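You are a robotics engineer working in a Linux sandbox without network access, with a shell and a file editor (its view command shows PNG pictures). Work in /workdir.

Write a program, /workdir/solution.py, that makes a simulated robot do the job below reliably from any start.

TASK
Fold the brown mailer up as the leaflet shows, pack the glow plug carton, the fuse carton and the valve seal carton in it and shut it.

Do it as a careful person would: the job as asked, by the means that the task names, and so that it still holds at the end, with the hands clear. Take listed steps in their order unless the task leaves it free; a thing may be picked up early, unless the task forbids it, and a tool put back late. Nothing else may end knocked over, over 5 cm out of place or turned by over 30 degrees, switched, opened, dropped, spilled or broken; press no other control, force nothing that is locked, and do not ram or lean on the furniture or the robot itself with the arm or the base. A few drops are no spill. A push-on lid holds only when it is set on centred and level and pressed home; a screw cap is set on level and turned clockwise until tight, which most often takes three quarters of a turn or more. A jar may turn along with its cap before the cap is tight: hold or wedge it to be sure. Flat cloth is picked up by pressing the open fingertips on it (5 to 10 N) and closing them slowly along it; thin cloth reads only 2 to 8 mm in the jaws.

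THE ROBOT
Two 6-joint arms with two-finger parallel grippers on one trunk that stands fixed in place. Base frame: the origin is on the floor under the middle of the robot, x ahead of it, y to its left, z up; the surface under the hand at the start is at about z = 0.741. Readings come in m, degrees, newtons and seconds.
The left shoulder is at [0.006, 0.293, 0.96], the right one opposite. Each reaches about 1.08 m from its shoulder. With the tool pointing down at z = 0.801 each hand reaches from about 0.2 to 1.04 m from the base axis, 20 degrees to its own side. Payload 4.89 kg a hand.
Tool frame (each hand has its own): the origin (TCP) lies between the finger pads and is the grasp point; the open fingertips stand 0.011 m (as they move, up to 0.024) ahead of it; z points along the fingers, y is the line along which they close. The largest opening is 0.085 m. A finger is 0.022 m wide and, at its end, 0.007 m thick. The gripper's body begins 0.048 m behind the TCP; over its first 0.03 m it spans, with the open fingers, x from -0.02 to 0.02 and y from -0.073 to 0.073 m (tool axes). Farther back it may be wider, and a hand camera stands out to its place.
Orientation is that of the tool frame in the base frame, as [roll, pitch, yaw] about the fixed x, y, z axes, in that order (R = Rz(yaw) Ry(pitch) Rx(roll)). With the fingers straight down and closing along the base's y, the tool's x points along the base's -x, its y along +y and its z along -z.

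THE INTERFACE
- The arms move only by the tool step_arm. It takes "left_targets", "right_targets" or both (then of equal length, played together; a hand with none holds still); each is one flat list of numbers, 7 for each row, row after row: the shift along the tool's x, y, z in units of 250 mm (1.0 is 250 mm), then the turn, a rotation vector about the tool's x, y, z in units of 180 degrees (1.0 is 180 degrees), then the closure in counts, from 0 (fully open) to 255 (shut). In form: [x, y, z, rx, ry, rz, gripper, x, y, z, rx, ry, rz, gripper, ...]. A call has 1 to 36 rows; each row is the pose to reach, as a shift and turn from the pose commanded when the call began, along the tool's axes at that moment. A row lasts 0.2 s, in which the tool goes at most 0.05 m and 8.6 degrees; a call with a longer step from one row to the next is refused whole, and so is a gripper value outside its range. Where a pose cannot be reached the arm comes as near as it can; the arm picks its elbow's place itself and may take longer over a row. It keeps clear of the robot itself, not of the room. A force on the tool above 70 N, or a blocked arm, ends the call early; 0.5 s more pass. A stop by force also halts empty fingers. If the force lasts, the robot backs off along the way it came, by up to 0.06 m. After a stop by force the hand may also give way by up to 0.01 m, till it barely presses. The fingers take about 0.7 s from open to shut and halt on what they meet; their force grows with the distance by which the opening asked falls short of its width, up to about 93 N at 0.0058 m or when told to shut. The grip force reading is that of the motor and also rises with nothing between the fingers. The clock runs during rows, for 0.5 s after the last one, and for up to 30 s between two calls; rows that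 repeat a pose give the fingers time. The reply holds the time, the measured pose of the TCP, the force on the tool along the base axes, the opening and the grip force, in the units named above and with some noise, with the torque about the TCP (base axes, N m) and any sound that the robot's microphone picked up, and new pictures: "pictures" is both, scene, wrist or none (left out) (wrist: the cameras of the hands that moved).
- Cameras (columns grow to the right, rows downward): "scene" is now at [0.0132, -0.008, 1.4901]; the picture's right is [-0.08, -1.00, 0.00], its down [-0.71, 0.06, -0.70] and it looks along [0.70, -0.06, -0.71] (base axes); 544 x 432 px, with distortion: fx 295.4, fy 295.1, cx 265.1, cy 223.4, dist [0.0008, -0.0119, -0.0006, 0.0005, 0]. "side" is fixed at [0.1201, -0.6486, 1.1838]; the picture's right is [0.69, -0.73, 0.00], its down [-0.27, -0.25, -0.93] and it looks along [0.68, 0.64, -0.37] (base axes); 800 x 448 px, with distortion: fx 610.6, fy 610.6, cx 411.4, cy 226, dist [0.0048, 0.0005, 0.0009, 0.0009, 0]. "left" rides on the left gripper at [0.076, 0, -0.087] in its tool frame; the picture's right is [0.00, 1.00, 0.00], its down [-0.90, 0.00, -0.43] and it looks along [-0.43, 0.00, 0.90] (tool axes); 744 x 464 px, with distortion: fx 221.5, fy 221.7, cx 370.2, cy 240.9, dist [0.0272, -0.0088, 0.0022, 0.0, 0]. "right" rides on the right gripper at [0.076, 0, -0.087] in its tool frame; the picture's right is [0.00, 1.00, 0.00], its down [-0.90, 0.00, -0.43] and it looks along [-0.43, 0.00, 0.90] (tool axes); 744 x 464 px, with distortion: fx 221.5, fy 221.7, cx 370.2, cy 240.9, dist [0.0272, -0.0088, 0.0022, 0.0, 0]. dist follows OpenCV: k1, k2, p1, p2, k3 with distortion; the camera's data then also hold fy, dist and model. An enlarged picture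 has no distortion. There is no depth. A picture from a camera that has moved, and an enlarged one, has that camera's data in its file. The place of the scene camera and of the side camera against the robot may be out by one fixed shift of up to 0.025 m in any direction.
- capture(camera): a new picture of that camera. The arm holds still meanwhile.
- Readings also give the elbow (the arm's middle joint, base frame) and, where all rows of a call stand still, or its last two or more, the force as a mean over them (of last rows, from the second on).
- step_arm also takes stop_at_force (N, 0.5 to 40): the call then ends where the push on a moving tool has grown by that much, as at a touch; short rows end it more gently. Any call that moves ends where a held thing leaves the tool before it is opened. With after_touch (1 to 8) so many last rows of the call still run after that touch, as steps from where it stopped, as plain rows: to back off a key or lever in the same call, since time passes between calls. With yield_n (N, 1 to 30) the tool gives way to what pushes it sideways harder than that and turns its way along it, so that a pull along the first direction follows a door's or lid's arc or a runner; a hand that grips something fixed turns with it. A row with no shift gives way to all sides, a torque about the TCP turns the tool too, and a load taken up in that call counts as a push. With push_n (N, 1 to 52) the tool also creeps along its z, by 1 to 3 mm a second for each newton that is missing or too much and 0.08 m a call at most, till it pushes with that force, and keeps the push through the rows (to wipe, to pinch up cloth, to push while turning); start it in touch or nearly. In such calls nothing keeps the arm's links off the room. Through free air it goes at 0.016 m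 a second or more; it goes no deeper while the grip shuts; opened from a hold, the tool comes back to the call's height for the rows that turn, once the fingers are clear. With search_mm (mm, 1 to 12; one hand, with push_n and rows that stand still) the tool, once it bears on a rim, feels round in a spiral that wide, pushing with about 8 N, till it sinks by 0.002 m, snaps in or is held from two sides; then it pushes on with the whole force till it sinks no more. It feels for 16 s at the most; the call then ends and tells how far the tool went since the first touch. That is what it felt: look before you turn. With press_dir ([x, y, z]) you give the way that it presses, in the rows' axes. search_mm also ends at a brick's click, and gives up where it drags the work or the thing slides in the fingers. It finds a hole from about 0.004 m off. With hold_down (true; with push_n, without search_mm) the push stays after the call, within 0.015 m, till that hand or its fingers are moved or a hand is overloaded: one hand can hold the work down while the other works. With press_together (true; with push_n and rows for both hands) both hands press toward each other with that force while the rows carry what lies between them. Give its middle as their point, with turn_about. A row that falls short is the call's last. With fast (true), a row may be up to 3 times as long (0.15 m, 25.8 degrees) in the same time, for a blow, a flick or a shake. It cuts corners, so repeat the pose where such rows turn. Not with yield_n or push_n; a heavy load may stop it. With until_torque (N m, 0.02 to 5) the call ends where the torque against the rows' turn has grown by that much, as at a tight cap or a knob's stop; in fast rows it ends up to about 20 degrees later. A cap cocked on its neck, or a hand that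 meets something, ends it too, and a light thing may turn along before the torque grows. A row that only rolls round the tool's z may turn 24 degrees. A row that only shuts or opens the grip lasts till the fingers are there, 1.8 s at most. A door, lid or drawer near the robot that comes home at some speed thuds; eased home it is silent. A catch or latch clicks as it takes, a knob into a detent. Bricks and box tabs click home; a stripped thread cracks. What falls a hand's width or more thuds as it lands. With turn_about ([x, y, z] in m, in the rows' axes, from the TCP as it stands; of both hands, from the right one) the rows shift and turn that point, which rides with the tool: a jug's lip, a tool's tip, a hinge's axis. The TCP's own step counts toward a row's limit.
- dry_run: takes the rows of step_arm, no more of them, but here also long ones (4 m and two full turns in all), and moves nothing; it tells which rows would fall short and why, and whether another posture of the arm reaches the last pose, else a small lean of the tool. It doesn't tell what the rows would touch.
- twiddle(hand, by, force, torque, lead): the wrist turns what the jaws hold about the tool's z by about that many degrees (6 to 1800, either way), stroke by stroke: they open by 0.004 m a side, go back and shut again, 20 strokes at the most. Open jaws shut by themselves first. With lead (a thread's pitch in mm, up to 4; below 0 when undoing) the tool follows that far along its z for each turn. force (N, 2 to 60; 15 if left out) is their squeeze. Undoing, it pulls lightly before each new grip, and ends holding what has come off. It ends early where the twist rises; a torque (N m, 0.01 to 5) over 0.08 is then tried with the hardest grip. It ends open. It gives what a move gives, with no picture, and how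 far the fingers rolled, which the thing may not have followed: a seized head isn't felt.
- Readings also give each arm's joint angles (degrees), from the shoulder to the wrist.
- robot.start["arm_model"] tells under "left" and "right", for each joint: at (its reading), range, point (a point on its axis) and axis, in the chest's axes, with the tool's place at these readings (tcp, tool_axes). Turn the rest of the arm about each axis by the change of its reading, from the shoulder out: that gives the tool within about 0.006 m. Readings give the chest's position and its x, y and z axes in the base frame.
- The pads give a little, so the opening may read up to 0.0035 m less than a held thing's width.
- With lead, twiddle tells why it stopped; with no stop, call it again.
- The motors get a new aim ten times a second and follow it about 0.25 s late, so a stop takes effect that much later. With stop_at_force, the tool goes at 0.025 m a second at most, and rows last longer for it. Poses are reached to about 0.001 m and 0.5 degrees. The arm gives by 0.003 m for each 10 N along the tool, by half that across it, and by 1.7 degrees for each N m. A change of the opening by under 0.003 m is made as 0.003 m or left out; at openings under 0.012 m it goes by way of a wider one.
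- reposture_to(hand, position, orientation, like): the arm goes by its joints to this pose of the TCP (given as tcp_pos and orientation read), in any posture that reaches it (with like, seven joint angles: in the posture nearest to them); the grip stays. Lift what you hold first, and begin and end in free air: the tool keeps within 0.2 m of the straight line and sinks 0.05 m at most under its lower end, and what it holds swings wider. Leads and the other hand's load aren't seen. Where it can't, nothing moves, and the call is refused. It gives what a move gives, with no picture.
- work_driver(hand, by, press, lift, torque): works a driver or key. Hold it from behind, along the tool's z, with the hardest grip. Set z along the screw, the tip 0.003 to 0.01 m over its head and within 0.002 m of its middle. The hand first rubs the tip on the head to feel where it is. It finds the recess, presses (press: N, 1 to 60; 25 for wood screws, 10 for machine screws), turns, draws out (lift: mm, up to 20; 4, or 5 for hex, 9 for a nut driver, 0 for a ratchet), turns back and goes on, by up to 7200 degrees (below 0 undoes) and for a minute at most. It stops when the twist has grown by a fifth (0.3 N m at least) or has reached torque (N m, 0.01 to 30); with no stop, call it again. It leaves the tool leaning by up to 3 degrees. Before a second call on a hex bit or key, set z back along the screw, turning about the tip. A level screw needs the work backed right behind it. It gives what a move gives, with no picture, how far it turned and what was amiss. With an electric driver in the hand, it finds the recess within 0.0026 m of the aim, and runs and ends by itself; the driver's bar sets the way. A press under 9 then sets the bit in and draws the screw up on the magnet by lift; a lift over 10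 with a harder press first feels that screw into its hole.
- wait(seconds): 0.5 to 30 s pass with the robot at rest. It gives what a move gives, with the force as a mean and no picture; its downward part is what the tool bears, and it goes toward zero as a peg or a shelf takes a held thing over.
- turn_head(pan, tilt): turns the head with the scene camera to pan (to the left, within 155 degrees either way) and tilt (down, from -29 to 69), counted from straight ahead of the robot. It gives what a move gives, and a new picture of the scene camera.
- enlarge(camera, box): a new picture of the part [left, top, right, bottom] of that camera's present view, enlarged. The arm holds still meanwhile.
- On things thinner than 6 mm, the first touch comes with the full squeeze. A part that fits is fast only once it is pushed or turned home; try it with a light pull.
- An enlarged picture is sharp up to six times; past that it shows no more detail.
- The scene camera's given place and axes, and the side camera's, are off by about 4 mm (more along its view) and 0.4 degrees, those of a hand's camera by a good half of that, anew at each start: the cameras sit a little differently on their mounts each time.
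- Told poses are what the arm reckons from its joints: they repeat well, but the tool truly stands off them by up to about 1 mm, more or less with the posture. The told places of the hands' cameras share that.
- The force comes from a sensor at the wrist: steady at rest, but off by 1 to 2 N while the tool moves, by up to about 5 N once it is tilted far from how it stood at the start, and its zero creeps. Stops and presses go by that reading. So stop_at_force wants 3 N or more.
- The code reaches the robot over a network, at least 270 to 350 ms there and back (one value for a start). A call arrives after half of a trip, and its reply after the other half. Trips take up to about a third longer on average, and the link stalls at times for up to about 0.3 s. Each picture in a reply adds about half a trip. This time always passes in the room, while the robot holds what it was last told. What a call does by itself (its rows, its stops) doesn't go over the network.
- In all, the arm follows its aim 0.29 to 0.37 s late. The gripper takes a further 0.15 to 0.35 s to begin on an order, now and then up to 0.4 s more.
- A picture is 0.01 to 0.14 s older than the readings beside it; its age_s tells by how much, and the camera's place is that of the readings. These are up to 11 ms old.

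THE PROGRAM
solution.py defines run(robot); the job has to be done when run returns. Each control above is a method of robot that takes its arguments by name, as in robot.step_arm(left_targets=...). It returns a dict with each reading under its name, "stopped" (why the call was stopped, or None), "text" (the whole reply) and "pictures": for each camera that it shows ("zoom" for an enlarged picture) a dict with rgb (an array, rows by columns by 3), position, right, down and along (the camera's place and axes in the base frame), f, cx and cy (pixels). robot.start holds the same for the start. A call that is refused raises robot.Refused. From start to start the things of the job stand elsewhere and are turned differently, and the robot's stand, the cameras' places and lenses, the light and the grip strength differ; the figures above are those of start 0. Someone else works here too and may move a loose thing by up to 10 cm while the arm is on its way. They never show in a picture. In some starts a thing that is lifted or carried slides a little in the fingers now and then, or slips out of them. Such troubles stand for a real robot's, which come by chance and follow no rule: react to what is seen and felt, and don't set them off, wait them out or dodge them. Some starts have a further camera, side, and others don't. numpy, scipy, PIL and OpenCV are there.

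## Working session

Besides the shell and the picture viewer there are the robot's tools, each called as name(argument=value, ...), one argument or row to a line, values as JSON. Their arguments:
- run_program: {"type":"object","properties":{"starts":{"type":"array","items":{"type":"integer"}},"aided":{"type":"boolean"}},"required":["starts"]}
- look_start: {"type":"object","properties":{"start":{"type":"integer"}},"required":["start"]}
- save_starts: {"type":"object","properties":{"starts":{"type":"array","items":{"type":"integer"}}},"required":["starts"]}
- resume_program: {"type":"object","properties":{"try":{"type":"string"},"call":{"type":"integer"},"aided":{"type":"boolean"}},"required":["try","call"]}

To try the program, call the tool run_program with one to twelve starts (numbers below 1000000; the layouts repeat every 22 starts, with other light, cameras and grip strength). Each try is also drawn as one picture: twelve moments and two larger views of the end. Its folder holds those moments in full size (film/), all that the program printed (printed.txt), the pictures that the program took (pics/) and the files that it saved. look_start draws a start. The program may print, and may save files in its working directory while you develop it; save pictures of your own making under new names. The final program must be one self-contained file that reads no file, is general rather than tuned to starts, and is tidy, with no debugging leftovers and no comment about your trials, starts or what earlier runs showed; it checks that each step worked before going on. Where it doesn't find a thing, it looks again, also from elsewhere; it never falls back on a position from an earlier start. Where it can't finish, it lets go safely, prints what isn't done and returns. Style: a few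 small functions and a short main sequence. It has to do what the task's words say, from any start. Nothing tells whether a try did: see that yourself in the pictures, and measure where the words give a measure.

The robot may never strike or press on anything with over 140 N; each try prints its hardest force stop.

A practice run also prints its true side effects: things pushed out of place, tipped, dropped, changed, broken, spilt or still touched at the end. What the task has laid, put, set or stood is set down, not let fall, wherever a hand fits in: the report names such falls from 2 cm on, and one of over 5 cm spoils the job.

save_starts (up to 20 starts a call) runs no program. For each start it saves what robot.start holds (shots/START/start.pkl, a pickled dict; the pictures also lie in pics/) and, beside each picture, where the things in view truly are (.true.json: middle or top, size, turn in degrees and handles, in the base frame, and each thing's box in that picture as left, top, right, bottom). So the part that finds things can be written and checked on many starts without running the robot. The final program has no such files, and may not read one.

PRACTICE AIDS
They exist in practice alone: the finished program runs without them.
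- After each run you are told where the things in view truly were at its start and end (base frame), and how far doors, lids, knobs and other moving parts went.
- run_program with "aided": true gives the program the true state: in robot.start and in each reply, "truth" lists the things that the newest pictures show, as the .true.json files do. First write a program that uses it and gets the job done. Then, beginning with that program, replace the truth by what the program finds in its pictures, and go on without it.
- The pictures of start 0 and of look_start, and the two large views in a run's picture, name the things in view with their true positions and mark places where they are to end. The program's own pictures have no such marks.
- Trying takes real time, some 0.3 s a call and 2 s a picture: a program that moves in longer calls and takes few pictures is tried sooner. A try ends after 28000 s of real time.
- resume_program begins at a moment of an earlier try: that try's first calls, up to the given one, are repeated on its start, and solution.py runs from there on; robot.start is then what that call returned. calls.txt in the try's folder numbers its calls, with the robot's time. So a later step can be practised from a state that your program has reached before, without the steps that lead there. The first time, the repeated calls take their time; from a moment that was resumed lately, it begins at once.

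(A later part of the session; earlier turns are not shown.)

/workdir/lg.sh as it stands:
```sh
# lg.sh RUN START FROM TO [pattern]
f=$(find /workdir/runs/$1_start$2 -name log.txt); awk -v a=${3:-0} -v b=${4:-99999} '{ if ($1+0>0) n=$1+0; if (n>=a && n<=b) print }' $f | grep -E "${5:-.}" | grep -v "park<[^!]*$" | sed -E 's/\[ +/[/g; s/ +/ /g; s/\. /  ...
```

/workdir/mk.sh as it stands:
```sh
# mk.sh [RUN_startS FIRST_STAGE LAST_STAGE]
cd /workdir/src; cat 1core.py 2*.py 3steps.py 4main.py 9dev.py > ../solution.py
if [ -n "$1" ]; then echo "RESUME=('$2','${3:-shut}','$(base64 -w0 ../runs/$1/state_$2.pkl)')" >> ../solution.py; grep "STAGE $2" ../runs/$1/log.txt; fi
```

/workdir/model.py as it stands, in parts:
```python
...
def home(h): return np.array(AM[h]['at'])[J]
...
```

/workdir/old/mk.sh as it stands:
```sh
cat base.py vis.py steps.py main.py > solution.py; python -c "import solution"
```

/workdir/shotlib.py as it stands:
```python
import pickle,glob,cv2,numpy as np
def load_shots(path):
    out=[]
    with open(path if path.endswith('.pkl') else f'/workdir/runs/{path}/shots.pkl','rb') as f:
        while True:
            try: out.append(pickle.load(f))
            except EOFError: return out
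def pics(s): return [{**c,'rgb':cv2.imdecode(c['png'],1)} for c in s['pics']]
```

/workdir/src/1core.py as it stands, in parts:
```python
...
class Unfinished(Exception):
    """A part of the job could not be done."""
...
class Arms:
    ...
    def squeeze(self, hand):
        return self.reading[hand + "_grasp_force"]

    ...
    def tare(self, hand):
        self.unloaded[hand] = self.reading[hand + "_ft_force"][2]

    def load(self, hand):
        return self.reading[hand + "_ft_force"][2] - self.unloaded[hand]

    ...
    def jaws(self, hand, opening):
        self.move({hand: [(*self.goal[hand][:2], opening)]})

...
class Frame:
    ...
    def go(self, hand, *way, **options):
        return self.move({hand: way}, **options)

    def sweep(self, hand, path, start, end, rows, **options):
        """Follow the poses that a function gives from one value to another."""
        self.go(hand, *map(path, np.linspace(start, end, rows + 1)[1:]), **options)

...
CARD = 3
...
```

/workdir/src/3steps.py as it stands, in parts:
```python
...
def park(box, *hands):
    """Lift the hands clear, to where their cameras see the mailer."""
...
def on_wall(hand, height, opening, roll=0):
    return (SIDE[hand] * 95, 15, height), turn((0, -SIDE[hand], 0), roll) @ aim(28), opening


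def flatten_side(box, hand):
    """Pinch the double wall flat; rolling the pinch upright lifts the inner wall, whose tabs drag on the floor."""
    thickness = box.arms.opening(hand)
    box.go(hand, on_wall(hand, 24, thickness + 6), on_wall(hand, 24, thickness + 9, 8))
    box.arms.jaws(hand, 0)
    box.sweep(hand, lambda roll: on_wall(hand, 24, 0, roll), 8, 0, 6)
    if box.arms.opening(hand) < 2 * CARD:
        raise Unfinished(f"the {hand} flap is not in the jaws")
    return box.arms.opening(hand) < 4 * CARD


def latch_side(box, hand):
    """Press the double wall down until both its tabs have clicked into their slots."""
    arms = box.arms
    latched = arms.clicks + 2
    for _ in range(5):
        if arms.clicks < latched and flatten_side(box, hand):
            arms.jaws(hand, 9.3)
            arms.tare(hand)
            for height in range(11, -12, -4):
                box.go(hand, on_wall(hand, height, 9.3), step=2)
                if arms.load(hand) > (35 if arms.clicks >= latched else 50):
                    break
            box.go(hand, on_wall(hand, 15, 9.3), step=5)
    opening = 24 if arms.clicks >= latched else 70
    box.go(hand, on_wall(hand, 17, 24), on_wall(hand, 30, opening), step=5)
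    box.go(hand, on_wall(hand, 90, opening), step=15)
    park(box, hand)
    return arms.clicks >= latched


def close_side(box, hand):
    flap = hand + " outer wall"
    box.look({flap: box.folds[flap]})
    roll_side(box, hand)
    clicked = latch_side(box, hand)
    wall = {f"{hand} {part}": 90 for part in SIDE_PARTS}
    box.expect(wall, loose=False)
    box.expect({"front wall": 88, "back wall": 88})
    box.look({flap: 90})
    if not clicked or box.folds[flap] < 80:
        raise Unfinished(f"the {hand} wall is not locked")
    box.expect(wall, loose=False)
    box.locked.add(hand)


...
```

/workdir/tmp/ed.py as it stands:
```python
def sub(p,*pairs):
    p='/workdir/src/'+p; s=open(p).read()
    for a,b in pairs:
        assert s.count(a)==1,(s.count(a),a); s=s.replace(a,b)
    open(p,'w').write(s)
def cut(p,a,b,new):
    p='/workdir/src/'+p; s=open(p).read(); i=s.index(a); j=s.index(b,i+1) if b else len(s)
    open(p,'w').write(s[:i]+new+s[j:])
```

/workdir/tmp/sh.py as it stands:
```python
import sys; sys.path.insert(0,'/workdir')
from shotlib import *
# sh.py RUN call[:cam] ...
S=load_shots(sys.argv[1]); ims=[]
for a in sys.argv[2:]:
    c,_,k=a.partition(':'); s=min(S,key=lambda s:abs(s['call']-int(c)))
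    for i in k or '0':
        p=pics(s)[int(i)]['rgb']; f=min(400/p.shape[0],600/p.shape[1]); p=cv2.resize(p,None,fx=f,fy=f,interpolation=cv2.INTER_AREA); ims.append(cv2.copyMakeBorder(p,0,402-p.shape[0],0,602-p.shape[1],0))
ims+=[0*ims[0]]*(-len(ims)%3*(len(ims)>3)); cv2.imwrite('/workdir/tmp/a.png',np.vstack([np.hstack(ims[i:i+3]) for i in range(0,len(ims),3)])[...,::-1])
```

```bash
cd /workdir && sh lg.sh 101 300010 0 9999 "latch|roll|LOOK|flatten" 150 | head -70
```

```text
267 LOOK close_side<close_right_side q0.51 moved [1.1 -0.7] -0.1 err [1.2 0 -0.1] fw=76/77 lbe=77/86 row=10/nan
268 563s roll_side<close_side | l [-97.2 1.7 64 ] F[-2 -1 12] w40.9 g1.6 | r [299.2 15.2 33.7] F[0 2 0] w61.9 g0.0
269 566s roll_side<close_side | l [-97.2 1.7 64 ] F[-2 0 11] w40.9 g1.4 | r [281 15.3 9.7] F[7 0 1] w61.2 g0.1
270 570s roll_side<close_side | l [-96.5 1 63.1] F[1 0 10] w40.9 g0.2 | r [148.2 14.6 126.3] F[1 2 0] w61.6 g0.2
271 575s roll_side<close_side | l [-96.2 1.3 62.4] F[1 0 8] w41.3 g0.7 | r [81.6 14.7 78.1] F[0 2 2] w61.9 g0.1
272 579s roll_side<close_side | r [89.9 14.2 30 ] F[-3 -2 15] w18.9 g5.3
273 581s flatten_side<latch_side | r [92.6 14.9 27.3] F[-3 3 6] w28.7 g1.8
274 582s flatten_side<latch_side | r [95.7 15.3 25.2] F[6 -1 6] w14.3 g21.1
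275 585s flatten_side<latch_side | r [94.2 15.2 25.2] F[-2 3 2] w9.1 g21.6
276 586s latch_side<close_side | r [93.6 14.7 24.2] F[-3 3 1] w10.9 g2.2
277 589s latch_side<close_side | r [93.6 14.7 16.7] F[-1 1 12] w10.5 g2.5
278 590s latch_side<close_side | r [93.6 14.7 16.1] F[-1 0 19] w10.5 g2.1
279 592s latch_side<close_side | r [93.7 14.5 15.5] F[0 -1 25] w10.1 g1.9
280 593s latch_side<close_side | r [93.9 14.7 14.7] F[1 -1 34] w10.1 g1.8
281 595s latch_side<close_side | r [93.7 14.7 14.2] F[1 -2 40] w10.5 g2.6
282 596s latch_side<close_side | r [93.7 14.6 13.2] F[1 -2 45] w10.5 g2.2
283 598s latch_side<close_side | r [94.4 13.9 14.4] F[-1 1 0] w9.5 g0.9 !! heard: click, click
284 600s latch_side<close_side | r [94.8 14.7 30 ] F[0 2 0] w24.5 g0.1
285 602s latch_side<close_side | r [95 14.4 90.8] F[0 2 0] w24.5 g0.2
289 LOOK close_side<close_right_side q0.46 moved [-0.6 0.7] 0.3 err [-0.4 0.6 0.2] lbe=77/87 row=88/nan
294 LOOK close_right_side<close_sides q0.55 moved [-0 1.2] -0.7 err [0.6 0.9 0.1]
301 LOOK grip_wall<close_left_side q0.54 moved [-0.1 0.1] -0.1 err [0.5 1 0 ]
304 LOOK close_side<close_left_side q0.54 moved [0 0] 0.0 err [0.6 1.1 0 ] low=10/nan
305 628s roll_side<close_side | l [-299 15.1 33.8] F[1 1 2] w61.9 g0.2
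306 631s roll_side<close_side | l [-280.3 15 9.3] F[-4 1 3] w61.2 g0.0
307 635s roll_side<close_side | l [-148.6 15 126.2] F[0 1 2] w61.9 g0.0
308 640s roll_side<close_side | l [-81.8 14.9 77.5] F[1 1 3] w62.3 g0.4
309 644s roll_side<close_side | l [-89.3 13.6 24.5] F[8 3 6] w24.8 g20.5
310 646s flatten_side<latch_side | l [-93.3 14.3 25.8] F[4 0 6] w34.3 g2.3
311 647s flatten_side<latch_side | l [-93.2 14.4 26.1] F[1 -2 10] w22.4 g20.8
312 649s flatten_side<latch_side | l [-94.5 14.6 27.1] F[0 2 8] w9.1 g21.8
313 652s latch_side<close_side | l [-94.3 14.3 26.9] F[1 1 2] w11.5 g4.9
314 654s latch_side<close_side | l [-94 15.6 19.7] F[2 -2 18] w11.5 g5.4
315 656s latch_side<close_side | l [-93.9 15.6 15.9] F[2 0 18] w11.9 g6.3
316 657s latch_side<close_side | l [-93.7 15.7 15.1] F[2 0 24] w11.9 g5.1
317 659s latch_side<close_side | l [-93.7 15.7 14.7] F[1 -1 33] w11.5 g4.8
318 660s latch_side<close_side | l [-93.9 15.8 14.8] F[1 -2 39] w11.5 g4.4
319 662s latch_side<close_side | l [-93.9 15.7 14.6] F[0 -4 48] w11.5 g5.6
320 664s latch_side<close_side | l [-94.6 14.6 14.9] F[3 2 1] w11.5 g4.5
321 665s flatten_side<latch_side | l [-95.1 14.6 24 ] F[1 1 1] w19.9 g0.1
322 667s flatten_side<latch_side | l [-95.1 15.1 25 ] F[-2 0 5] w14.0 g20.8
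323 669s flatten_side<latch_side | l [-95 14.5 24.3] F[1 1 1] w9.1 g21.3
324 671s latch_side<close_side | l [-94.3 14.5 24 ] F[2 1 2] w11.2 g4.2
325 673s latch_side<close_side | l [-94.2 15.3 18.5] F[3 -1 14] w11.2 g4.4
326 675s latch_side<close_side | l [-94.1 15.3 15.6] F[3 1 17] w11.2 g3.9
327 676s latch_side<close_side | l [-94.1 15.3 15.1] F[2 0 24] w11.2 g3.7
328 678s latch_side<close_side | l [-94.2 15.2 14.8] F[2 0 30] w11.2 g3.8
329 679s latch_side<close_side | l [-94.2 15.2 14.6] F[1 -3 40] w11.2 g4.1
330 681s latch_side<close_side | l [-94.2 15.1 14.4] F[1 -3 46] w11.2 g4.0
331 683s latch_side<close_side | l [-95.1 14.8 15.3] F[3 1 2] w10.9 g4.0
332 684s flatten_side<latch_side | l [-94.9 15 24.7] F[1 1 1] w19.6 g0.0
333 686s flatten_side<latch_side | l [-95.1 14.9 25.5] F[-2 2 4] w14.0 g21.2
334 688s flatten_side<latch_side | l [-94.5 14.5 24.7] F[2 1 4] w9.1 g22.0
335 690s latch_side<close_side | l [-94.7 14.3 23.8] F[3 2 2] w11.2 g7.9
336 692s latch_side<close_side | l [-94.1 14.6 16 ] F[3 0 10] w10.9 g2.6
337 693s latch_side<close_side | l [-94.1 14.6 15.2] F[2 -2 17] w10.9 g2.7
338 695s latch_side<close_side | l [-94.2 14.5 14.4] F[2 -2 23] w10.9 g2.6
339 696s latch_side<close_side | l [-94.2 14.5 14.3] F[1 -2 32] w10.9 g2.6
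340 698s latch_side<close_side | l [-94.1 14.4 14 ] F[0 -5 40] w10.9 g2.4
341 700s latch_side<close_side | l [-94.2 14.2 13.7] F[0 -5 47] w10.9 g2.4
342 702s latch_side<close_side | l [-94.9 13.8 14.8] F[3 1 2] w10.9 g2.6
343 703s flatten_side<latch_side | l [-95.2 14 24.6] F[1 1 1] w19.6 g0.5
344 705s flatten_side<latch_side | l [-95.4 14 25.5] F[-1 1 5] w14.0 g20.1
345 707s flatten_side<latch_side | l [-94.7 13.9 24.7] F[2 0 5] w9.1 g22.0
346 709s latch_side<close_side | l [-94.4 13.7 24.3] F[1 1 2] w10.9 g3.2
347 712s latch_side<close_side | l [-94.2 14.6 17.6] F[3 -1 13] w10.9 g4.1
348 713s latch_side<close_side | l [-94.1 15 15.2] F[3 1 16] w10.9 g4.1
349 715s latch_side<close_side | l [-94 14.9 14.7] F[3 0 22] w10.9 g4.0
350 716s latch_side<close_side | l [-94 14.8 14.5] F[2 0 30] w10.9 g3.3
351 718s latch_side<close_side | l [-94 14.9 14.3] F[1 -2 39] w10.9 g3.8
```

```bash
cd /workdir && sh lg.sh 101 300010 352 9999 "latch|roll|LOOK|flatten" 150 | head -70; python3 tmp/sh.py 101_start300010 289:012
```

```text
352 719s latch_side<close_side | l [-93.9 14.8 14 ] F[1 -3 45] w10.9 g2.8
353 721s latch_side<close_side | l [-94.9 14.2 15.4] F[2 1 1] w10.9 g3.9
354 723s flatten_side<latch_side | l [-95.4 14.1 24.9] F[1 1 1] w20.3 g0.0
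355 724s flatten_side<latch_side | l [-94.9 14.5 26 ] F[-1 2 4] w14.0 g20.6
356 726s flatten_side<latch_side | l [-94.9 14 25.3] F[2 1 5] w9.1 g22.0
357 728s latch_side<close_side | l [-94.6 14 24.4] F[3 1 2] w10.9 g7.1
358 730s latch_side<close_side | l [-94.7 14.4 16.6] F[2 1 4] w9.1 g1.0 !! STOP stopped in row 6 (left hand): the held thing left the tool; the comman
359 731s latch_side<close_side | l [-94.6 14.7 14.1] F[1 0 8] w9.5 g1.0 | r [94.9 -20.2 42.6] F[1 -1 2] w9.5 g16.7
360 732s latch_side<close_side | l [-94.6 14.6 13.5] F[0 -1 17] w9.1 g0.8 !! heard: click, click
361 734s latch_side<close_side | l [-94.3 14.7 12.7] F[0 -1 21] w9.5 g0.9
362 736s latch_side<close_side | l [-94.3 14.6 12.2] F[2 -1 30] w9.5 g1.2
363 737s latch_side<close_side | l [-94.5 14.7 12 ] F[-1 -3 37] w9.5 g1.7
364 739s latch_side<close_side | l [-95.1 14.6 14.4] F[1 2 0] w9.5 g1.4
365 741s latch_side<close_side | l [-94.9 14.5 30.2] F[1 2 1] w23.4 g0.0
366 743s latch_side<close_side | l [-94.8 14.1 90.2] F[1 1 1] w23.4 g0.1
370 LOOK close_side<close_left_side q0.49 moved [0.2 -0.1] 0.0 err [0.7 0.9 0.1] low=89/nan
377 LOOK drop_wall<close_left_side q0.51 moved [-0.5 -0.3] -0.0 err [0.2 0.7 0 ]
```

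View /workdir/tmp/a.png

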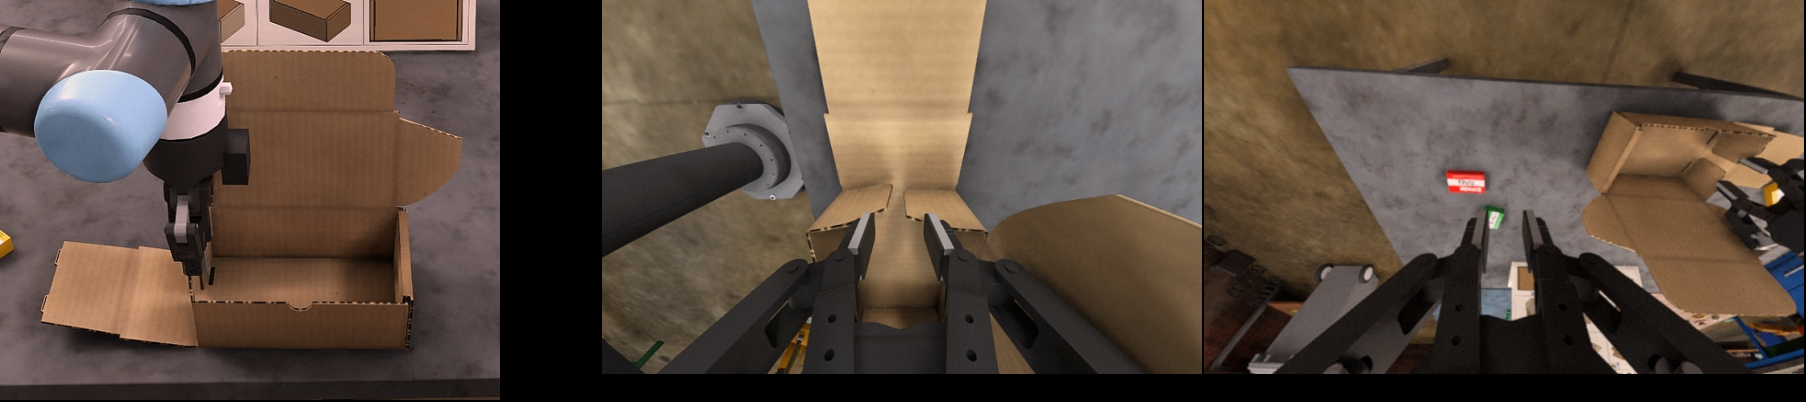

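```bash
cd /workdir && cat > tmp/e1.py <<'E'
import re
p='/workdir/src/3steps.py'; s=open(p).read()
a=s.index('def flatten_side'); b=s.index('def close_side(')
s=s[:a]+'''def flatten_side(box, hand):
    """Pinch the double wall flat; rolling the pinch upright lifts the inner wall, whose tabs drag on the floor."""
    thickness = box.arms.opening(hand)
    slant = np.interp(thickness, (10, 24), (0, 8))
    box.go(hand, on_wall(hand, 24, thickness + 4), on_wall(hand, 24, thickness + 4 + slant / 2, slant))
    box.arms.jaws(hand, 0)
    box.sweep(hand, lambda roll: on_wall(hand, 24, 0, roll), slant, 0, 6)
    if box.arms.opening(hand) < 2 * CARD:
        raise Unfinished(f"the {hand} flap is not in the jaws")
    return box.arms.opening(hand) < 3.5 * CARD


def press_tabs(box, hand, clicks):
    """Slide the pinch down till the hand bears on the wall's top. Tells whether so many clicks have been heard."""
    arms = box.arms
    arms.jaws(hand, 7)
    arms.tare(hand)
    for height in range(11, -12, -4):
        box.go(hand, on_wall(hand, height, 7), step=2)
        clicked = arms.clicks >= clicks
        if arms.load(hand) > (40 if clicked else 50):
            break
    box.go(hand, on_wall(hand, 15, 7), step=5)
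    return clicked


def latch_side(box, hand):
    """Work the double wall's two tabs into their slots. Tells whether both clicked home."""
    clicks = box.arms.clicks + 2
    clicked = any(flatten_side(box, hand) and press_tabs(box, hand, clicks) for _ in range(6))
    opening = 24 if clicked else 70
    box.go(hand, on_wall(hand, 17, 24), on_wall(hand, 30, opening), step=5)
    box.go(hand, on_wall(hand, 90, opening), step=15)
    park(box, hand)
    return clicked


'''+s[b:]
open(p,'w').write(s)
E
python3 tmp/e1.py && sh mk.sh 098_start300010 close_sides close_sides >/dev/null; for d in runs/09[058]_start*; do echo $(grep -m4 "grip_wall<close_left" $d/log.txt | tail -1 | grep -oE "g[0-9.]+") $d; done | sort -k1.2n | tr '\n' ' ' | sed 's/runs\///g; s/_start/_/g'
```

```text
098_300010 g14 090_781167 g15 090_574132 g16 090_22008 g17.6 098_300014 g19 090_367085 g21 090_91023 g23.2 098_300016 g24.5 095_300001 g26 090_229054 g27 090_505116 g27 090_712156 g27.3 098_300019 g27.5 095_22008 g29 090_436101 g32.9 095_436101 g37.8 095_300006 g38.6 095_160039 g39 090_160039 g40.2 095_300003 g43.9 098_300011 g44.6 098_300021 g45.0 098_300017 g47.8 098_300013 g49.1 098_300018 g52.7 095_300002 g54.5 098_300012 g54.7 095_300004 g58.0 098_300015 g62.6 095_300008 g74 090_643147 g76.1 098_300020 g78 090_298070 g81.4 095_300009 g88.9 095_300007 g89.1 095_300005 
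```

resume_program(
  try="098_start300010",
  call=190,
  aided=true,
)

```text
start 300010: the program ran to its end; ended at 541 s after 72 calls; force stops 0; side effects: none; picture: runs/102_start300010/film.png
truly, at the start (base frame, m): brown mailer middle [0.732, -0.018, 0.734], turned -78.0 degrees; glow plug carton middle [0.792, 0.327, 0.741], turned 47.0 degrees; brown mailer inside top [0.736, -0.017, 0.735], turned -78.0 degrees; fuse carton middle [0.952, -0.18, 0.74], turned -32.0 degrees; valve seal carton middle [0.854, -0.315, 0.741], turned 163.0 degrees; brown mailer left front ear middle [0.619, 0.08, 0.734], turned to -0.0 degrees (shut 90.0, open 0.0); brown mailer left inner wall middle [0.687, 0.185, 0.734], turned to 0.0 degrees (shut 90.0, open 0.0); brown mailer left wall top middle [0.695, 0.149, 0.734], turned to 0.0 degrees (shut 90.0, open 0.0); brown mailer left outer wall middle [0.704, 0.112, 0.734], turned to -0.0 degrees (shut 90.0, open 0.0); brown mailer front wall middle [0.643, -0.037, 0.734], turned to 0.0 degrees (shut 90.0, open 0.0); brown mailer right front ear middle [0.67, -0.154, 0.734], turned to -0.0 degrees (shut 90.0, open 0.0); brown mailer left back ear middle [0.794, 0.119, 0.734], turned to 0.0 degrees (shut 90.0, open 0.0); brown mailer right wall top middle [0.769, -0.185, 0.734], turned to 0.0 degrees (shut 90.0, open 0.0); brown mailer right inner wall middle [0.777, -0.221, 0.734], turned to 0.0 degrees (shut 90.0, open 0.0); brown mailer right outer wall middle [0.761, -0.148, 0.734], turned to -0.0 degrees (shut 90.0, open 0.0); brown mailer back wall middle [0.821, 0.002, 0.734], turned to -0.0 degrees (shut 90.0, open 0.0)
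truly, at the end (base frame, m): brown mailer middle [0.68, -0.015, 0.734], turned -93.0 degrees; glow plug carton middle [0.792, 0.327, 0.741], turned 47.0 degrees; brown mailer inside top [0.684, -0.015, 0.735], turned -93.0 degrees; fuse carton middle [0.746, -0.363, 0.74], turned -93.0 degrees; valve seal carton middle [0.854, -0.315, 0.741], turned 163.0 degrees; brown mailer right lid wing middle [0.733, -0.13, 0.858], turned to 1.2 degrees (shut 90.0, open 0.0); brown mailer left lid wing middle [0.745, 0.095, 0.858], turned to 0.0 degrees (shut 90.0, open 0.0); brown mailer right wall top middle [0.675, -0.11, 0.803], turned to 90.9 degrees (shut 90.0, open 0.0); brown mailer left wall top middle [0.685, 0.08, 0.803], turned to 92.8 degrees (shut 90.0, open 0.0); brown mailer left front ear middle [0.653, 0.082, 0.767], turned to 89.5 degrees (shut 90.0, open 0.0); brown mailer right outer wall middle [0.675, -0.113, 0.769], turned to 89.6 degrees (shut 90.0, open 0.0); brown mailer right front ear middle [0.643, -0.108, 0.767], turned to 89.5 degrees (shut 90.0, open 0.0); brown mailer left outer wall middle [0.685, 0.084, 0.769], turned to 89.6 degrees (shut 90.0, open 0.0); brown mailer right inner wall middle [0.675, -0.106, 0.769], turned to 88.5 degrees (shut 90.0, open 0.0); brown mailer left inner wall middle [0.684, 0.077, 0.769], turned to 86.6 degrees (shut 90.0, open 0.0); brown mailer right back ear middle [0.707, -0.111, 0.767], turned to 89.5 degrees (shut 90.0, open 0.0)
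truly, parts that move: brown mailer left front ear turns from 90 (shut) to 0 (open) degrees: -0 at the start, -0 to 90.1 on the way, 89.5 at the end; brown mailer left inner wall turns from 90 (shut) to 0 (open) degrees: 0 at the start, 0 to 117.4 on the way, 86.6 at the end; brown mailer left wall top turns from 90 (shut) to 0 (open) degrees: 0 at the start, 0 to 95.5 on the way, 92.8 at the end; brown mailer left outer wall turns from 90 (shut) to 0 (open) degrees: -0 at the start, -0 to 90.4 on the way, 89.6 at the end; brown mailer front wall turns from 90 (shut) to 0 (open) degrees: 0 at the start, 0 to 89.3 on the way, 89.3 at the end; brown mailer right front ear turns from 90 (shut) to 0 (open) degrees: -0 at the start, -0 to 92 on the way, 89.5 at the end; brown mailer left back ear turns from 90 (shut) to 0 (open) degrees: 0 at the start, 0 to 90.1 on the way, 89.5 at the end; brown mailer right wall top turns from 90 (shut) to 0 (open) degrees: 0 at the start, -0.9 to 93 on the way, 90.9 at the end
close_sides 262 [0.8 1.2 0.5] l=-3 tf=0 llw=0 rlw=0
```

```bash
cd /workdir && sh lg.sh 102 300010 0 9999 "latch|flatten" 130 | head -70
```

```text
202 439s flatten_side<<genexpr> | r [94.5 14.5 24.8] F[0 2 0] w31.8 g0.8
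203 441s flatten_side<<genexpr> | r [96.5 15.2 25.7] F[8 0 6] w18.5 g18.0
204 444s flatten_side<<genexpr> | r [95.7 15.7 24.9] F[2 2 3] w9.1 g20.9
213 459s latch_side<close_side | r [95 15 30.5] F[0 1 0] w24.1 g0.0
214 461s latch_side<close_side | r [95.1 14.2 90.1] F[0 2 0] w24.1 g0.1
239 506s flatten_side<<genexpr> | l [-93.4 14.3 26.2] F[5 -1 5] w33.9 g2.3
240 508s flatten_side<<genexpr> | l [-94.1 14.4 27 ] F[1 -3 11] w21.3 g20.2
241 510s flatten_side<<genexpr> | l [-94.9 15.1 27.7] F[0 -1 10] w9.1 g21.4
250 526s latch_side<close_side | l [-94.8 14.9 30.1] F[1 1 1] w24.1 g0.1
251 528s latch_side<close_side | l [-94.8 14 90.2] F[1 1 1] w24.1 g0.1
```

```bash
cd /workdir && sh lg.sh 102 300010 0 9999 "press_tabs" 130 | head -70; sh lg.sh 095 300005 0 9999 "latch" 130 | head -40; sh mk.sh 095_start300005 close_sides close_sides
```

```text
205 445s press_tabs<<genexpr> | r [95.6 15.8 24.9] F[2 1 2] w9.1 g3.5
206 448s press_tabs<<genexpr> | r [95.8 15.4 16.7] F[4 0 11] w9.5 g3.8 !! heard: click, click
207 449s press_tabs<<genexpr> | r [95.8 15.6 14.6] F[4 1 15] w9.5 g4.3
208 451s press_tabs<<genexpr> | r [95.6 15.6 14.1] F[5 1 22] w9.5 g3.3
209 452s press_tabs<<genexpr> | r [95.7 15.5 13.4] F[5 0 31] w9.1 g4.1
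210 454s press_tabs<<genexpr> | r [95.6 15.4 12.9] F[6 -1 38] w9.1 g4.4
211 455s press_tabs<<genexpr> | r [95.7 15.3 12.4] F[6 -1 44] w9.1 g4.5
212 457s press_tabs<<genexpr> | r [95.7 14.8 14.1] F[2 2 -2] w9.5 g4.0
242 512s press_tabs<<genexpr> | l [-95 14.9 27.6] F[1 0 2] w9.1 g4.1
243 515s press_tabs<<genexpr> | l [-94.8 15.7 18.1] F[0 0 14] w9.5 g4.6 !! heard: click, click
244 516s press_tabs<<genexpr> | l [-94.7 15.5 14.2] F[0 1 15] w9.5 g4.3
245 518s press_tabs<<genexpr> | l [-94.7 15.5 13.7] F[-1 -1 23] w9.5 g4.2
246 519s press_tabs<<genexpr> | l [-94.6 15.3 13.1] F[-1 -1 28] w9.5 g4.5
247 521s press_tabs<<genexpr> | l [-94.6 15.2 12.6] F[-2 -2 34] w9.5 g4.7
248 522s press_tabs<<genexpr> | l [-94.7 15.3 11.7] F[-1 -1 43] w9.5 g3.7
249 524s press_tabs<<genexpr> | l [-95.1 14.7 14.2] F[1 1 -1] w9.5 g4.2
249 563s latch_side<close_side | r [95.9 14 23.7] F[-1 0 -1] w9.4 g31.6
250 565s latch_side<close_side | r [95.9 14 23.8] F[-1 1 0] w9.7 g2.8
251 567s latch_side<close_side | r [95.6 14.8 14.9] F[0 0 9] w9.7 g3.7 !! heard: click, click
252 569s latch_side<close_side | r [95.5 14.7 14.2] F[0 1 16] w9.7 g3.9
253 570s latch_side<close_side | r [95.7 14.7 13.6] F[1 -3 22] w9.7 g3.1
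254 572s latch_side<close_side | r [95.6 14.5 12.9] F[2 -1 29] w9.7 g3.5
255 574s latch_side<close_side | r [95.6 14.3 12.5] F[3 -4 36] w9.4 g3.5
256 576s latch_side<close_side | r [95.8 13.8 13.2] F[-2 1 0] w9.7 g4.0
257 578s latch_side<close_side | r [96 13.8 29.7] F[-2 0 0] w24.2 g0.1
258 579s latch_side<close_side | r [96.1 14.6 89 ] F[-2 0 0] w24.6 g0.2
279 626s latch_side<close_side | l [-95.4 15.8 24.9] F[0 1 2] w9.4 g26.0
280 628s latch_side<close_side | l [-95.4 15.8 25.6] F[1 0 2] w10.1 g1.5
281 630s latch_side<close_side | l [-95.1 15.8 14.2] F[2 0 8] w10.1 g0.7 !! heard: click, click
282 632s latch_side<close_side | l [-95.1 15.4 13.4] F[1 2 13] w10.1 g0.5 | r [95 -19.1 42.9] F[1 -4 13] w9.7 g88.9
283 634s latch_side<close_side | l [-94.7 15.5 13 ] F[0 -3 22] w10.1 g1.2
284 635s latch_side<close_side | l [-94.4 15.7 12.3] F[-1 3 27] w10.1 g1.7
285 637s latch_side<close_side | l [-94.3 15.6 11.9] F[1 -3 37] w9.7 g0.7
286 639s latch_side<close_side | l [-94.3 15.6 11.6] F[1 -2 44] w9.7 g0.1 | r [96 -19.9 42.9] F[1 -1 7] w9.7 g89.0
287 641s latch_side<close_side | l [-95.5 15.1 15.1] F[-1 1 1] w10.1 g1.0
288 642s latch_side<close_side | l [-94.9 16 30.6] F[2 0 2] w24.2 g0.1
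289 645s latch_side<close_side | l [-95 15.6 90.6] F[2 1 2] w24.2 g0.0
238 ==== STAGE close_sides
```

```bash
cd /workdir && cat > tmp/e1.py <<'E'
import sys; sys.path.insert(0,'tmp')
from ed import *
sub('3steps.py',
('''    """Slide the pinch down till the hand bears on the wall's top. Tells whether so many clicks have been heard."""
    arms = box.arms
    arms.jaws(hand, 7)
''','''    """Ease the pinch and slide it down till the hand bears on the wall. Tells whether so many clicks were heard."""
    arms = box.arms
    eased = arms.opening(hand) - 50 / max(arms.squeeze(hand), 20)
    arms.jaws(hand, eased)
'''),
("on_wall(hand, height, 7)","on_wall(hand, height, eased)"),("on_wall(hand, 15, 7)","on_wall(hand, 15, eased)"))
E
python3 tmp/e1.py && sh mk.sh 095_start300005 close_sides close_sides
```

```text
238 ==== STAGE close_sides
```

resume_program(
  try="095_start300005",
  call=238,
  aided=true,
)

```text
start 300005: the program ran to its end; ended at 672 s after 72 calls; force stops 0; side effects: none; picture: runs/103_start300005/film.png
truly, at the start (base frame, m): brown mailer middle [0.729, 0.082, 0.744], turned -78.0 degrees; glow plug carton middle [0.885, 0.375, 0.751], turned -20.0 degrees; brown mailer inside top [0.733, 0.083, 0.746], turned -78.0 degrees; fuse carton middle [0.663, -0.215, 0.751], turned 168.0 degrees; valve seal carton middle [0.932, -0.108, 0.751], turned -174.0 degrees; brown mailer left inner wall middle [0.686, 0.286, 0.744], turned to 0.0 degrees (shut 90.0, open 0.0); brown mailer left wall top middle [0.694, 0.249, 0.744], turned to 0.0 degrees (shut 90.0, open 0.0); brown mailer left outer wall middle [0.702, 0.212, 0.744], turned to -0.0 degrees (shut 90.0, open 0.0); brown mailer left front ear middle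 [0.617, 0.181, 0.744], turned to -0.0 degrees (shut 90.0, open 0.0); brown mailer left back ear middle [0.792, 0.218, 0.744], turned to 0.0 degrees (shut 90.0, open 0.0); brown mailer right inner wall middle [0.772, -0.122, 0.744], turned to 0.0 degrees (shut 90.0, open 0.0); brown mailer right wall top middle [0.764, -0.085, 0.744], turned to 0.0 degrees (shut 90.0, open 0.0); brown mailer right front ear middle [0.666, -0.054, 0.744], turned to -0.0 degrees (shut 90.0, open 0.0); brown mailer front wall middle [0.64, 0.063, 0.744], turned to 0.0 degrees (shut 90.0, open 0.0); brown mailer right outer wall middle [0.756, -0.048, 0.744], turned to -0.0 degrees (shut 90.0, open 0.0); brown mailer left lid wing middle [0.882, 0.229, 0.744], turned to 0.0 degrees (shut 90.0, open 0.0)
truly, at the end (base frame, m): brown mailer middle [0.696, 0.074, 0.744], turned -90.0 degrees; glow plug carton middle [0.885, 0.375, 0.751], turned -20.0 degrees; brown mailer inside top [0.7, 0.074, 0.746], turned -90.0 degrees; fuse carton middle [0.684, -0.273, 0.751], turned 91.0 degrees; valve seal carton middle [0.825, -0.27, 0.751], turned -179.0 degrees; brown mailer left lid wing middle [0.754, 0.187, 0.868], turned to -0.3 degrees (shut 90.0, open 0.0); brown mailer right lid wing middle [0.755, -0.038, 0.868], turned to 1.3 degrees (shut 90.0, open 0.0); brown mailer left wall top middle [0.695, 0.169, 0.813], turned to 93.3 degrees (shut 90.0, open 0.0); brown mailer right wall top middle [0.696, -0.021, 0.813], turned to 92.4 degrees (shut 90.0, open 0.0); brown mailer left front ear middle [0.663, 0.169, 0.778], turned to 89.5 degrees (shut 90.0, open 0.0); brown mailer right front ear middle [0.664, -0.021, 0.778], turned to 89.5 degrees (shut 90.0, open 0.0); brown mailer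 left outer wall middle [0.695, 0.173, 0.779], turned to 89.6 degrees (shut 90.0, open 0.0); brown mailer right outer wall middle [0.696, -0.024, 0.779], turned to 89.6 degrees (shut 90.0, open 0.0); brown mailer left inner wall middle [0.695, 0.166, 0.779], turned to 86.1 degrees (shut 90.0, open 0.0); brown mailer right inner wall middle [0.696, -0.017, 0.779], turned to 87.0 degrees (shut 90.0, open 0.0); brown mailer left back ear middle [0.727, 0.169, 0.778], turned to 89.5 degrees (shut 90.0, open 0.0)
truly, parts that move: brown mailer left inner wall turns from 90 (shut) to 0 (open) degrees: 0 at the start, 0 to 111.3 on the way, 86.1 at the end; brown mailer left wall top turns from 90 (shut) to 0 (open) degrees: 0 at the start, 0 to 94.4 on the way, 93.3 at the end; brown mailer left outer wall turns from 90 (shut) to 0 (open) degrees: -0 at the start, -0 to 90.3 on the way, 89.6 at the end; brown mailer left front ear turns from 90 (shut) to 0 (open) degrees: -0 at the start, -0 to 149.6 on the way, 89.5 at the end; brown mailer left back ear turns from 90 (shut) to 0 (open) degrees: 0 at the start, -19.6 to 152.2 on the way, 89.5 at the end; brown mailer right inner wall turns from 90 (shut) to 0 (open) degrees: 0 at the start, 0 to 111.7 on the way, 87 at the end; brown mailer right wall top turns from 90 (shut) to 0 (open) degrees: 0 at the start, 0 to 94.5 on the way, 92.4 at the end; brown mailer right front ear turns from 90 (shut) to 0 (open) degrees: -0 at the start, -0 to 150.4 on the way, 89.5 at the end
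close_sides 310 [1.3 0.6 0.2] l=-2 tf=0 llw=0 rlw=0
```

```bash
cd /workdir && sh lg.sh 103 300005 0 9999 "press_tabs|flatten" 130 | head -70
```

```text
250 564s flatten_side<<genexpr> | r [95.6 14.4 23.4] F[-3 1 1] w21.8 g0.7
251 566s flatten_side<<genexpr> | r [95.6 14.9 25.9] F[1 -1 5] w9.4 g88.1
252 568s flatten_side<<genexpr> | l [-96.2 0.8 60.7] F[0 -2 8] w39.4 g0.2 | r [96.4 15 23.7] F[-2 0 1] w9.4 g88.5
253 570s press_tabs<<genexpr> | l [-96.3 0.8 60.5] F[0 -1 8] w39.4 g0.0 | r [96.3 15.2 23.3] F[-2 1 0] w9.7 g0.7
254 573s press_tabs<<genexpr> | r [96.3 14.4 14.4] F[-1 0 9] w9.7 g0.6 !! heard: click, click
255 574s press_tabs<<genexpr> | r [96.5 14.3 13.8] F[0 -1 16] w9.7 g1.1
256 576s press_tabs<<genexpr> | r [96.3 14.3 13.5] F[1 -2 22] w9.7 g2.0
257 578s press_tabs<<genexpr> | r [96.1 14.3 12.9] F[2 -3 30] w9.7 g1.9
258 579s press_tabs<<genexpr> | r [96.1 14.3 12.6] F[2 -4 36] w9.7 g1.9
259 582s press_tabs<<genexpr> | r [96 14.3 12.3] F[3 -5 44] w10.1 g3.2
260 584s press_tabs<<genexpr> | r [96.3 13.7 13.7] F[-2 1 0] w9.7 g1.3
287 635s flatten_side<<genexpr> | l [-94.3 14.4 24 ] F[2 1 1] w21.5 g0.5
288 636s flatten_side<<genexpr> | l [-94.8 14.6 26.1] F[-2 1 6] w9.4 g88.9
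289 639s flatten_side<<genexpr> | l [-95.5 14.6 23.9] F[0 1 5] w9.4 g88.8
290 640s press_tabs<<genexpr> | l [-95.4 14.5 23.7] F[-1 1 2] w9.4 g6.9
291 643s press_tabs<<genexpr> | l [-95.3 15.1 17.7] F[0 1 13] w9.7 g9.3 !! heard: click, click
292 644s press_tabs<<genexpr> | l [-95.3 14.9 14.8] F[-1 0 16] w9.4 g6.8
293 646s press_tabs<<genexpr> | l [-95.1 14.8 13.6] F[-1 0 22] w9.7 g6.7
294 648s press_tabs<<genexpr> | l [-95 14.8 13.1] F[-2 -1 30] w9.7 g6.9
295 649s press_tabs<<genexpr> | l [-95.1 14.7 12.7] F[-2 -2 38] w9.7 g6.2
296 651s press_tabs<<genexpr> | l [-95.1 14.7 12.5] F[-2 -2 45] w9.7 g6.5
297 653s press_tabs<<genexpr> | l [-95.6 14.1 14.2] F[-2 1 0] w9.7 g6.5
```

```bash
cd /workdir && sh mk.sh && rm -rf old/src_103 && cp -r src old/src_103
```

```text
(no output)
```

run_program(
  starts=[300022,300023,300024,300025,300026,300027,300028,300029,300030,300031,300032,300010],
  aided=true,
)

```text
start 300022: the program ran to its end; ended at 1047 s after 496 calls; force stops 0; side effects: none; picture: runs/104_start300022/film.png
truly, at the start (base frame, m): brown mailer middle [0.771, 0.041, 0.739], turned -57.0 degrees; glow plug carton middle [0.874, 0.371, 0.747], turned 159.0 degrees; brown mailer inside top [0.775, 0.043, 0.74], turned -57.0 degrees; fuse carton middle [0.964, -0.242, 0.746], turned 166.0 degrees; valve seal carton middle [0.785, -0.269, 0.746], turned -87.0 degrees; brown mailer left front ear middle [0.631, 0.093, 0.739], turned to -0.0 degrees (shut 90.0, open 0.0); brown mailer left inner wall middle [0.658, 0.216, 0.739], turned to 0.0 degrees (shut 90.0, open 0.0); brown mailer left wall top middle [0.678, 0.184, 0.739], turned to 0.0 degrees (shut 90.0, open 0.0); brown mailer left outer wall middle [0.699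, 0.153, 0.739], turned to -0.0 degrees (shut 90.0, open 0.0); brown mailer front wall middle [0.695, -0.008, 0.739], turned to 0.0 degrees (shut 90.0, open 0.0); brown mailer left back ear middle [0.781, 0.191, 0.739], turned to 0.0 degrees (shut 90.0, open 0.0); brown mailer right front ear middle [0.762, -0.108, 0.739], turned to -0.0 degrees (shut 90.0, open 0.0); brown mailer back wall middle [0.848, 0.091, 0.739], turned to -0.0 degrees (shut 90.0, open 0.0); brown mailer left lid wing middle [0.861, 0.234, 0.739], turned to 0.0 degrees (shut 90.0, open 0.0)
truly, at the end (base frame, m): brown mailer middle [0.739, 0.173, 0.739], turned -90.0 degrees; glow plug carton middle [0.779, 0.187, 0.75], turned 90.0 degrees; brown mailer inside top [0.743, 0.173, 0.74], turned -90.0 degrees; fuse carton middle [0.738, 0.137, 0.749], turned 91.0 degrees; valve seal carton middle [0.733, 0.216, 0.749], turned -180.0 degrees; brown mailer left wall top middle [0.739, 0.268, 0.808], turned to 89.1 degrees (shut 90.0, open 0.0); brown mailer right wall top middle [0.739, 0.077, 0.808], turned to 90.8 degrees (shut 90.0, open 0.0); brown mailer left front ear middle [0.707, 0.268, 0.772], turned to 89.5 degrees (shut 90.0, open 0.0); brown mailer left outer wall middle [0.739, 0.271, 0.774], turned to 89.6 degrees (shut 90.0, open 0.0); brown mailer right front ear middle [0.708, 0.077, 0.772], turned to 89.5 degrees (shut 90.0, open 0.0); brown mailer right outer wall middle [0.739, 0.074, 0.774], turned to 89.6 degrees (shut 90.0, open 0.0); brown mailer left inner wall middle [0.739, 0.264, 0.774], turned to 90.3 degrees (shut 90.0, open 0.0); brown mailer left lid wing middle [0.74, 0.257, 0.78], turned to 94.8 degrees (shut 90.0, open 0.0); brown mailer right inner wall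 middle [0.739, 0.081, 0.774], turned to 88.6 degrees (shut 90.0, open 0.0); brown mailer right lid wing middle [0.741, 0.088, 0.78], turned to 96.5 degrees (shut 90.0, open 0.0); brown mailer left back ear middle [0.769, 0.268, 0.772], turned to 89.5 degrees (shut 90.0, open 0.0)
truly, parts that move: brown mailer left front ear turns from 90 (shut) to 0 (open) degrees: -0 at the start, -0 to 149.3 on the way, 89.5 at the end; brown mailer left inner wall turns from 90 (shut) to 0 (open) degrees: 0 at the start, 0 to 112.5 on the way, 90.3 at the end; brown mailer left wall top turns from 90 (shut) to 0 (open) degrees: 0 at the start, 0 to 92.6 on the way, 89.1 at the end; brown mailer left outer wall turns from 90 (shut) to 0 (open) degrees: -0 at the start, -0 to 90.3 on the way, 89.6 at the end; brown mailer front wall turns from 90 (shut) to 0 (open) degrees: 0 at the start, -3.5 to 131.9 on the way, 89.4 at the end; brown mailer left back ear turns from 90 (shut) to 0 (open) degrees: 0 at the start, -22.9 to 152 on the way, 89.5 at the end; brown mailer right front ear turns from 90 (shut) to 0 (open) degrees: -0 at the start, -0 to 149.6 on the way, 89.5 at the end; brown mailer back wall turns from 90 (shut) to 0 (open) degrees: -0 at the start, -0.6 to 145.3 on the way, 90.9 at the end
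shut 496 [2.3 1.4 0.6]

start 300023: the program ran to its end; ended at 963 s after 477 calls; force stops 0; side effects: none; picture: runs/104_start300023/film.png
truly, at the start (base frame, m): brown mailer middle [0.763, 0.03, 0.745], turned -69.0 degrees; glow plug carton middle [0.782, 0.334, 0.753], turned -111.0 degrees; brown mailer inside top [0.767, 0.032, 0.747], turned -69.0 degrees; fuse carton middle [0.778, -0.27, 0.751], turned 5.0 degrees; valve seal carton middle [0.893, -0.313, 0.752], turned 113.0 degrees; brown mailer left front ear middle [0.637, 0.111, 0.745], turned to -0.0 degrees (shut 90.0, open 0.0); brown mailer left inner wall middle [0.69, 0.225, 0.745], turned to 0.0 degrees (shut 90.0, open 0.0); brown mailer left wall top middle [0.703, 0.19, 0.745], turned to 0.0 degrees (shut 90.0, open 0.0); brown mailer left outer wall middle [0.716, 0.155, 0.745], turned to -0.0 degrees (shut 90.0, open 0.0); brown mailer right front ear middle [0.722, -0.114, 0.745], turned to -0.0 degrees (shut 90.0, open 0.0); brown mailer front wall middle [0.679, -0.002, 0.745], turned to 0.0 degrees (shut 90.0, open 0.0); brown mailer left back ear middle [0.805, 0.175, 0.745], turned to 0.0 degrees (shut 90.0, open 0.0); brown mailer right inner wall middle [0.837, -0.164, 0.745], turned to 0.0 degrees (shut 90.0, open 0.0); brown mailer right wall top middle [0.824, -0.129, 0.745], turned to 0.0 degrees (shut 90.0, open 0.0); brown mailer right outer wall middle [0.811, -0.094, 0.745], turned to -0.0 degrees (shut 90.0, open 0.0)
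truly, at the end (base frame, m): brown mailer middle [0.681, 0.176, 0.745], turned -90.0 degrees; glow plug carton middle [0.72, 0.182, 0.756], turned 90.0 degrees; brown mailer inside top [0.685, 0.176, 0.747], turned -90.0 degrees; fuse carton middle [0.68, 0.139, 0.754], turned 89.0 degrees; valve seal carton middle [0.672, 0.221, 0.755], turned -180.0 degrees; brown mailer right wall top middle [0.681, 0.08, 0.814], turned to 89.2 degrees (shut 90.0, open 0.0); brown mailer left wall top middle [0.682, 0.271, 0.814], turned to 90.7 degrees (shut 90.0, open 0.0); brown mailer left front ear middle [0.65, 0.271, 0.779], turned to 89.5 degrees (shut 90.0, open 0.0); brown mailer right front ear middle [0.649, 0.081, 0.779], turned to 89.5 degrees (shut 90.0, open 0.0); brown mailer left outer wall middle [0.682, 0.274, 0.78], turned to 89.6 degrees (shut 90.0, open 0.0); brown mailer right outer wall middle [0.681, 0.077, 0.78], turned to 89.6 degrees (shut 90.0, open 0.0); brown mailer right inner wall middle [0.681, 0.084, 0.781], turned to 90.2 degrees (shut 90.0, open 0.0); brown mailer left inner wall middle [0.682, 0.267, 0.78], turned to 88.7 degrees (shut 90.0, open 0.0); brown mailer left lid wing middle [0.684, 0.26, 0.787], turned to 96.5 degrees (shut 90.0, open 0.0); brown mailer right lid wing middle [0.682, 0.092, 0.787], turned to 96.8 degrees (shut 90.0, open 0.0); brown mailer right back ear middle [0.711, 0.08, 0.778], turned to 89.5 degrees (shut 90.0, open 0.0)
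truly, parts that move: brown mailer left front ear turns from 90 (shut) to 0 (open) degrees: -0 at the start, -0 to 152.5 on the way, 89.5 at the end; brown mailer left inner wall turns from 90 (shut) to 0 (open) degrees: 0 at the start, -0.2 to 111.3 on the way, 88.7 at the end; brown mailer left wall top turns from 90 (shut) to 0 (open) degrees: 0 at the start, -0.2 to 94.5 on the way, 90.7 at the end; brown mailer left outer wall turns from 90 (shut) to 0 (open) degrees: -0 at the start, -0 to 90.3 on the way, 89.6 at the end; brown mailer right front ear turns from 90 (shut) to 0 (open) degrees: -0 at the start, -0 to 152.8 on the way, 89.5 at the end; brown mailer front wall turns from 90 (shut) to 0 (open) degrees: 0 at the start, -3.8 to 132.4 on the way, 89.4 at the end; brown mailer left back ear turns from 90 (shut) to 0 (open) degrees: 0 at the start, -22.2 to 149.4 on the way, 89.5 at the end; brown mailer right inner wall turns from 90 (shut) to 0 (open) degrees: 0 at the start, 0 to 112.7 on the way, 90.2 at the end
shut 477 [0.8 1.1 0.8]

start 300024: the program ran to its end; ended at 1128 s after 559 calls; force stops 0; side effects: none; picture: runs/104_start300024/film.png
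truly, at the start (base frame, m): brown mailer middle [0.727, 0.068, 0.74], turned -63.0 degrees; glow plug carton middle [0.723, 0.413, 0.748], turned 40.0 degrees; brown mailer inside top [0.731, 0.07, 0.741], turned -63.0 degrees; fuse carton middle [0.731, -0.212, 0.746], turned -33.0 degrees; valve seal carton middle [0.914, -0.19, 0.747], turned -142.0 degrees; brown mailer left front ear middle [0.592, 0.133, 0.74], turned to -0.0 degrees (shut 90.0, open 0.0); brown mailer left inner wall middle [0.631, 0.252, 0.74], turned to 0.0 degrees (shut 90.0, open 0.0); brown mailer left wall top middle [0.648, 0.219, 0.74], turned to 0.0 degrees (shut 90.0, open 0.0); brown mailer left outer wall middle [0.666, 0.186, 0.74], turned to -0.0 degrees (shut 90.0, open 0.0); brown mailer front wall middle [0.646, 0.026, 0.74], turned to 0.0 degrees (shut 90.0, open 0.0); brown mailer left back ear middle [0.751, 0.216, 0.74], turned to 0.0 degrees (shut 90.0, open 0.0); brown mailer right front ear middle [0.703, -0.08, 0.74], turned to -0.0 degrees (shut 90.0, open 0.0); brown mailer back wall middle [0.808, 0.11, 0.74], turned to -0.0 degrees (shut 90.0, open 0.0); brown mailer left lid wing middle [0.835, 0.251, 0.74], turned to 0.0 degrees (shut 90.0, open 0.0); brown mailer right outer wall middle [0.788, -0.05, 0.74], turned to -0.0 degrees (shut 90.0, open 0.0); brown mailer right wall top middle [0.806, -0.084, 0.74], turned to 0.0 degrees (shut 90.0, open 0.0)
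truly, at the end (base frame, m): brown mailer middle [0.7, 0.175, 0.74], turned -90.0 degrees; glow plug carton middle [0.739, 0.19, 0.751], turned -90.0 degrees; brown mailer inside top [0.704, 0.175, 0.741], turned -90.0 degrees; fuse carton middle [0.699, 0.135, 0.749], turned -90.0 degrees; valve seal carton middle [0.691, 0.218, 0.75], turned 180.0 degrees; brown mailer left wall top middle [0.701, 0.27, 0.809], turned to 88.0 degrees (shut 90.0, open 0.0); brown mailer right wall top middle [0.699, 0.08, 0.809], turned to 86.8 degrees (shut 90.0, open 0.0); brown mailer left front ear middle [0.669, 0.271, 0.773], turned to 89.5 degrees (shut 90.0, open 0.0); brown mailer right front ear middle [0.667, 0.08, 0.773], turned to 89.5 degrees (shut 90.0, open 0.0); brown mailer left outer wall middle [0.701, 0.274, 0.775], turned to 89.6 degrees (shut 90.0, open 0.0); brown mailer right outer wall middle [0.699, 0.077, 0.775], turned to 89.6 degrees (shut 90.0, open 0.0); brown mailer left inner wall middle [0.701, 0.267, 0.775], turned to 91.4 degrees (shut 90.0, open 0.0); brown mailer left lid wing middle [0.702, 0.26, 0.781], turned to 95.3 degrees (shut 90.0, open 0.0); brown mailer right inner wall middle [0.699, 0.084, 0.775], turned to 92.6 degrees (shut 90.0, open 0.0); brown mailer right lid wing middle [0.701, 0.091, 0.781], turned to 96.7 degrees (shut 90.0, open 0.0); brown mailer left back ear middle [0.731, 0.27, 0.773], turned to 89.5 degrees (shut 90.0, open 0.0)
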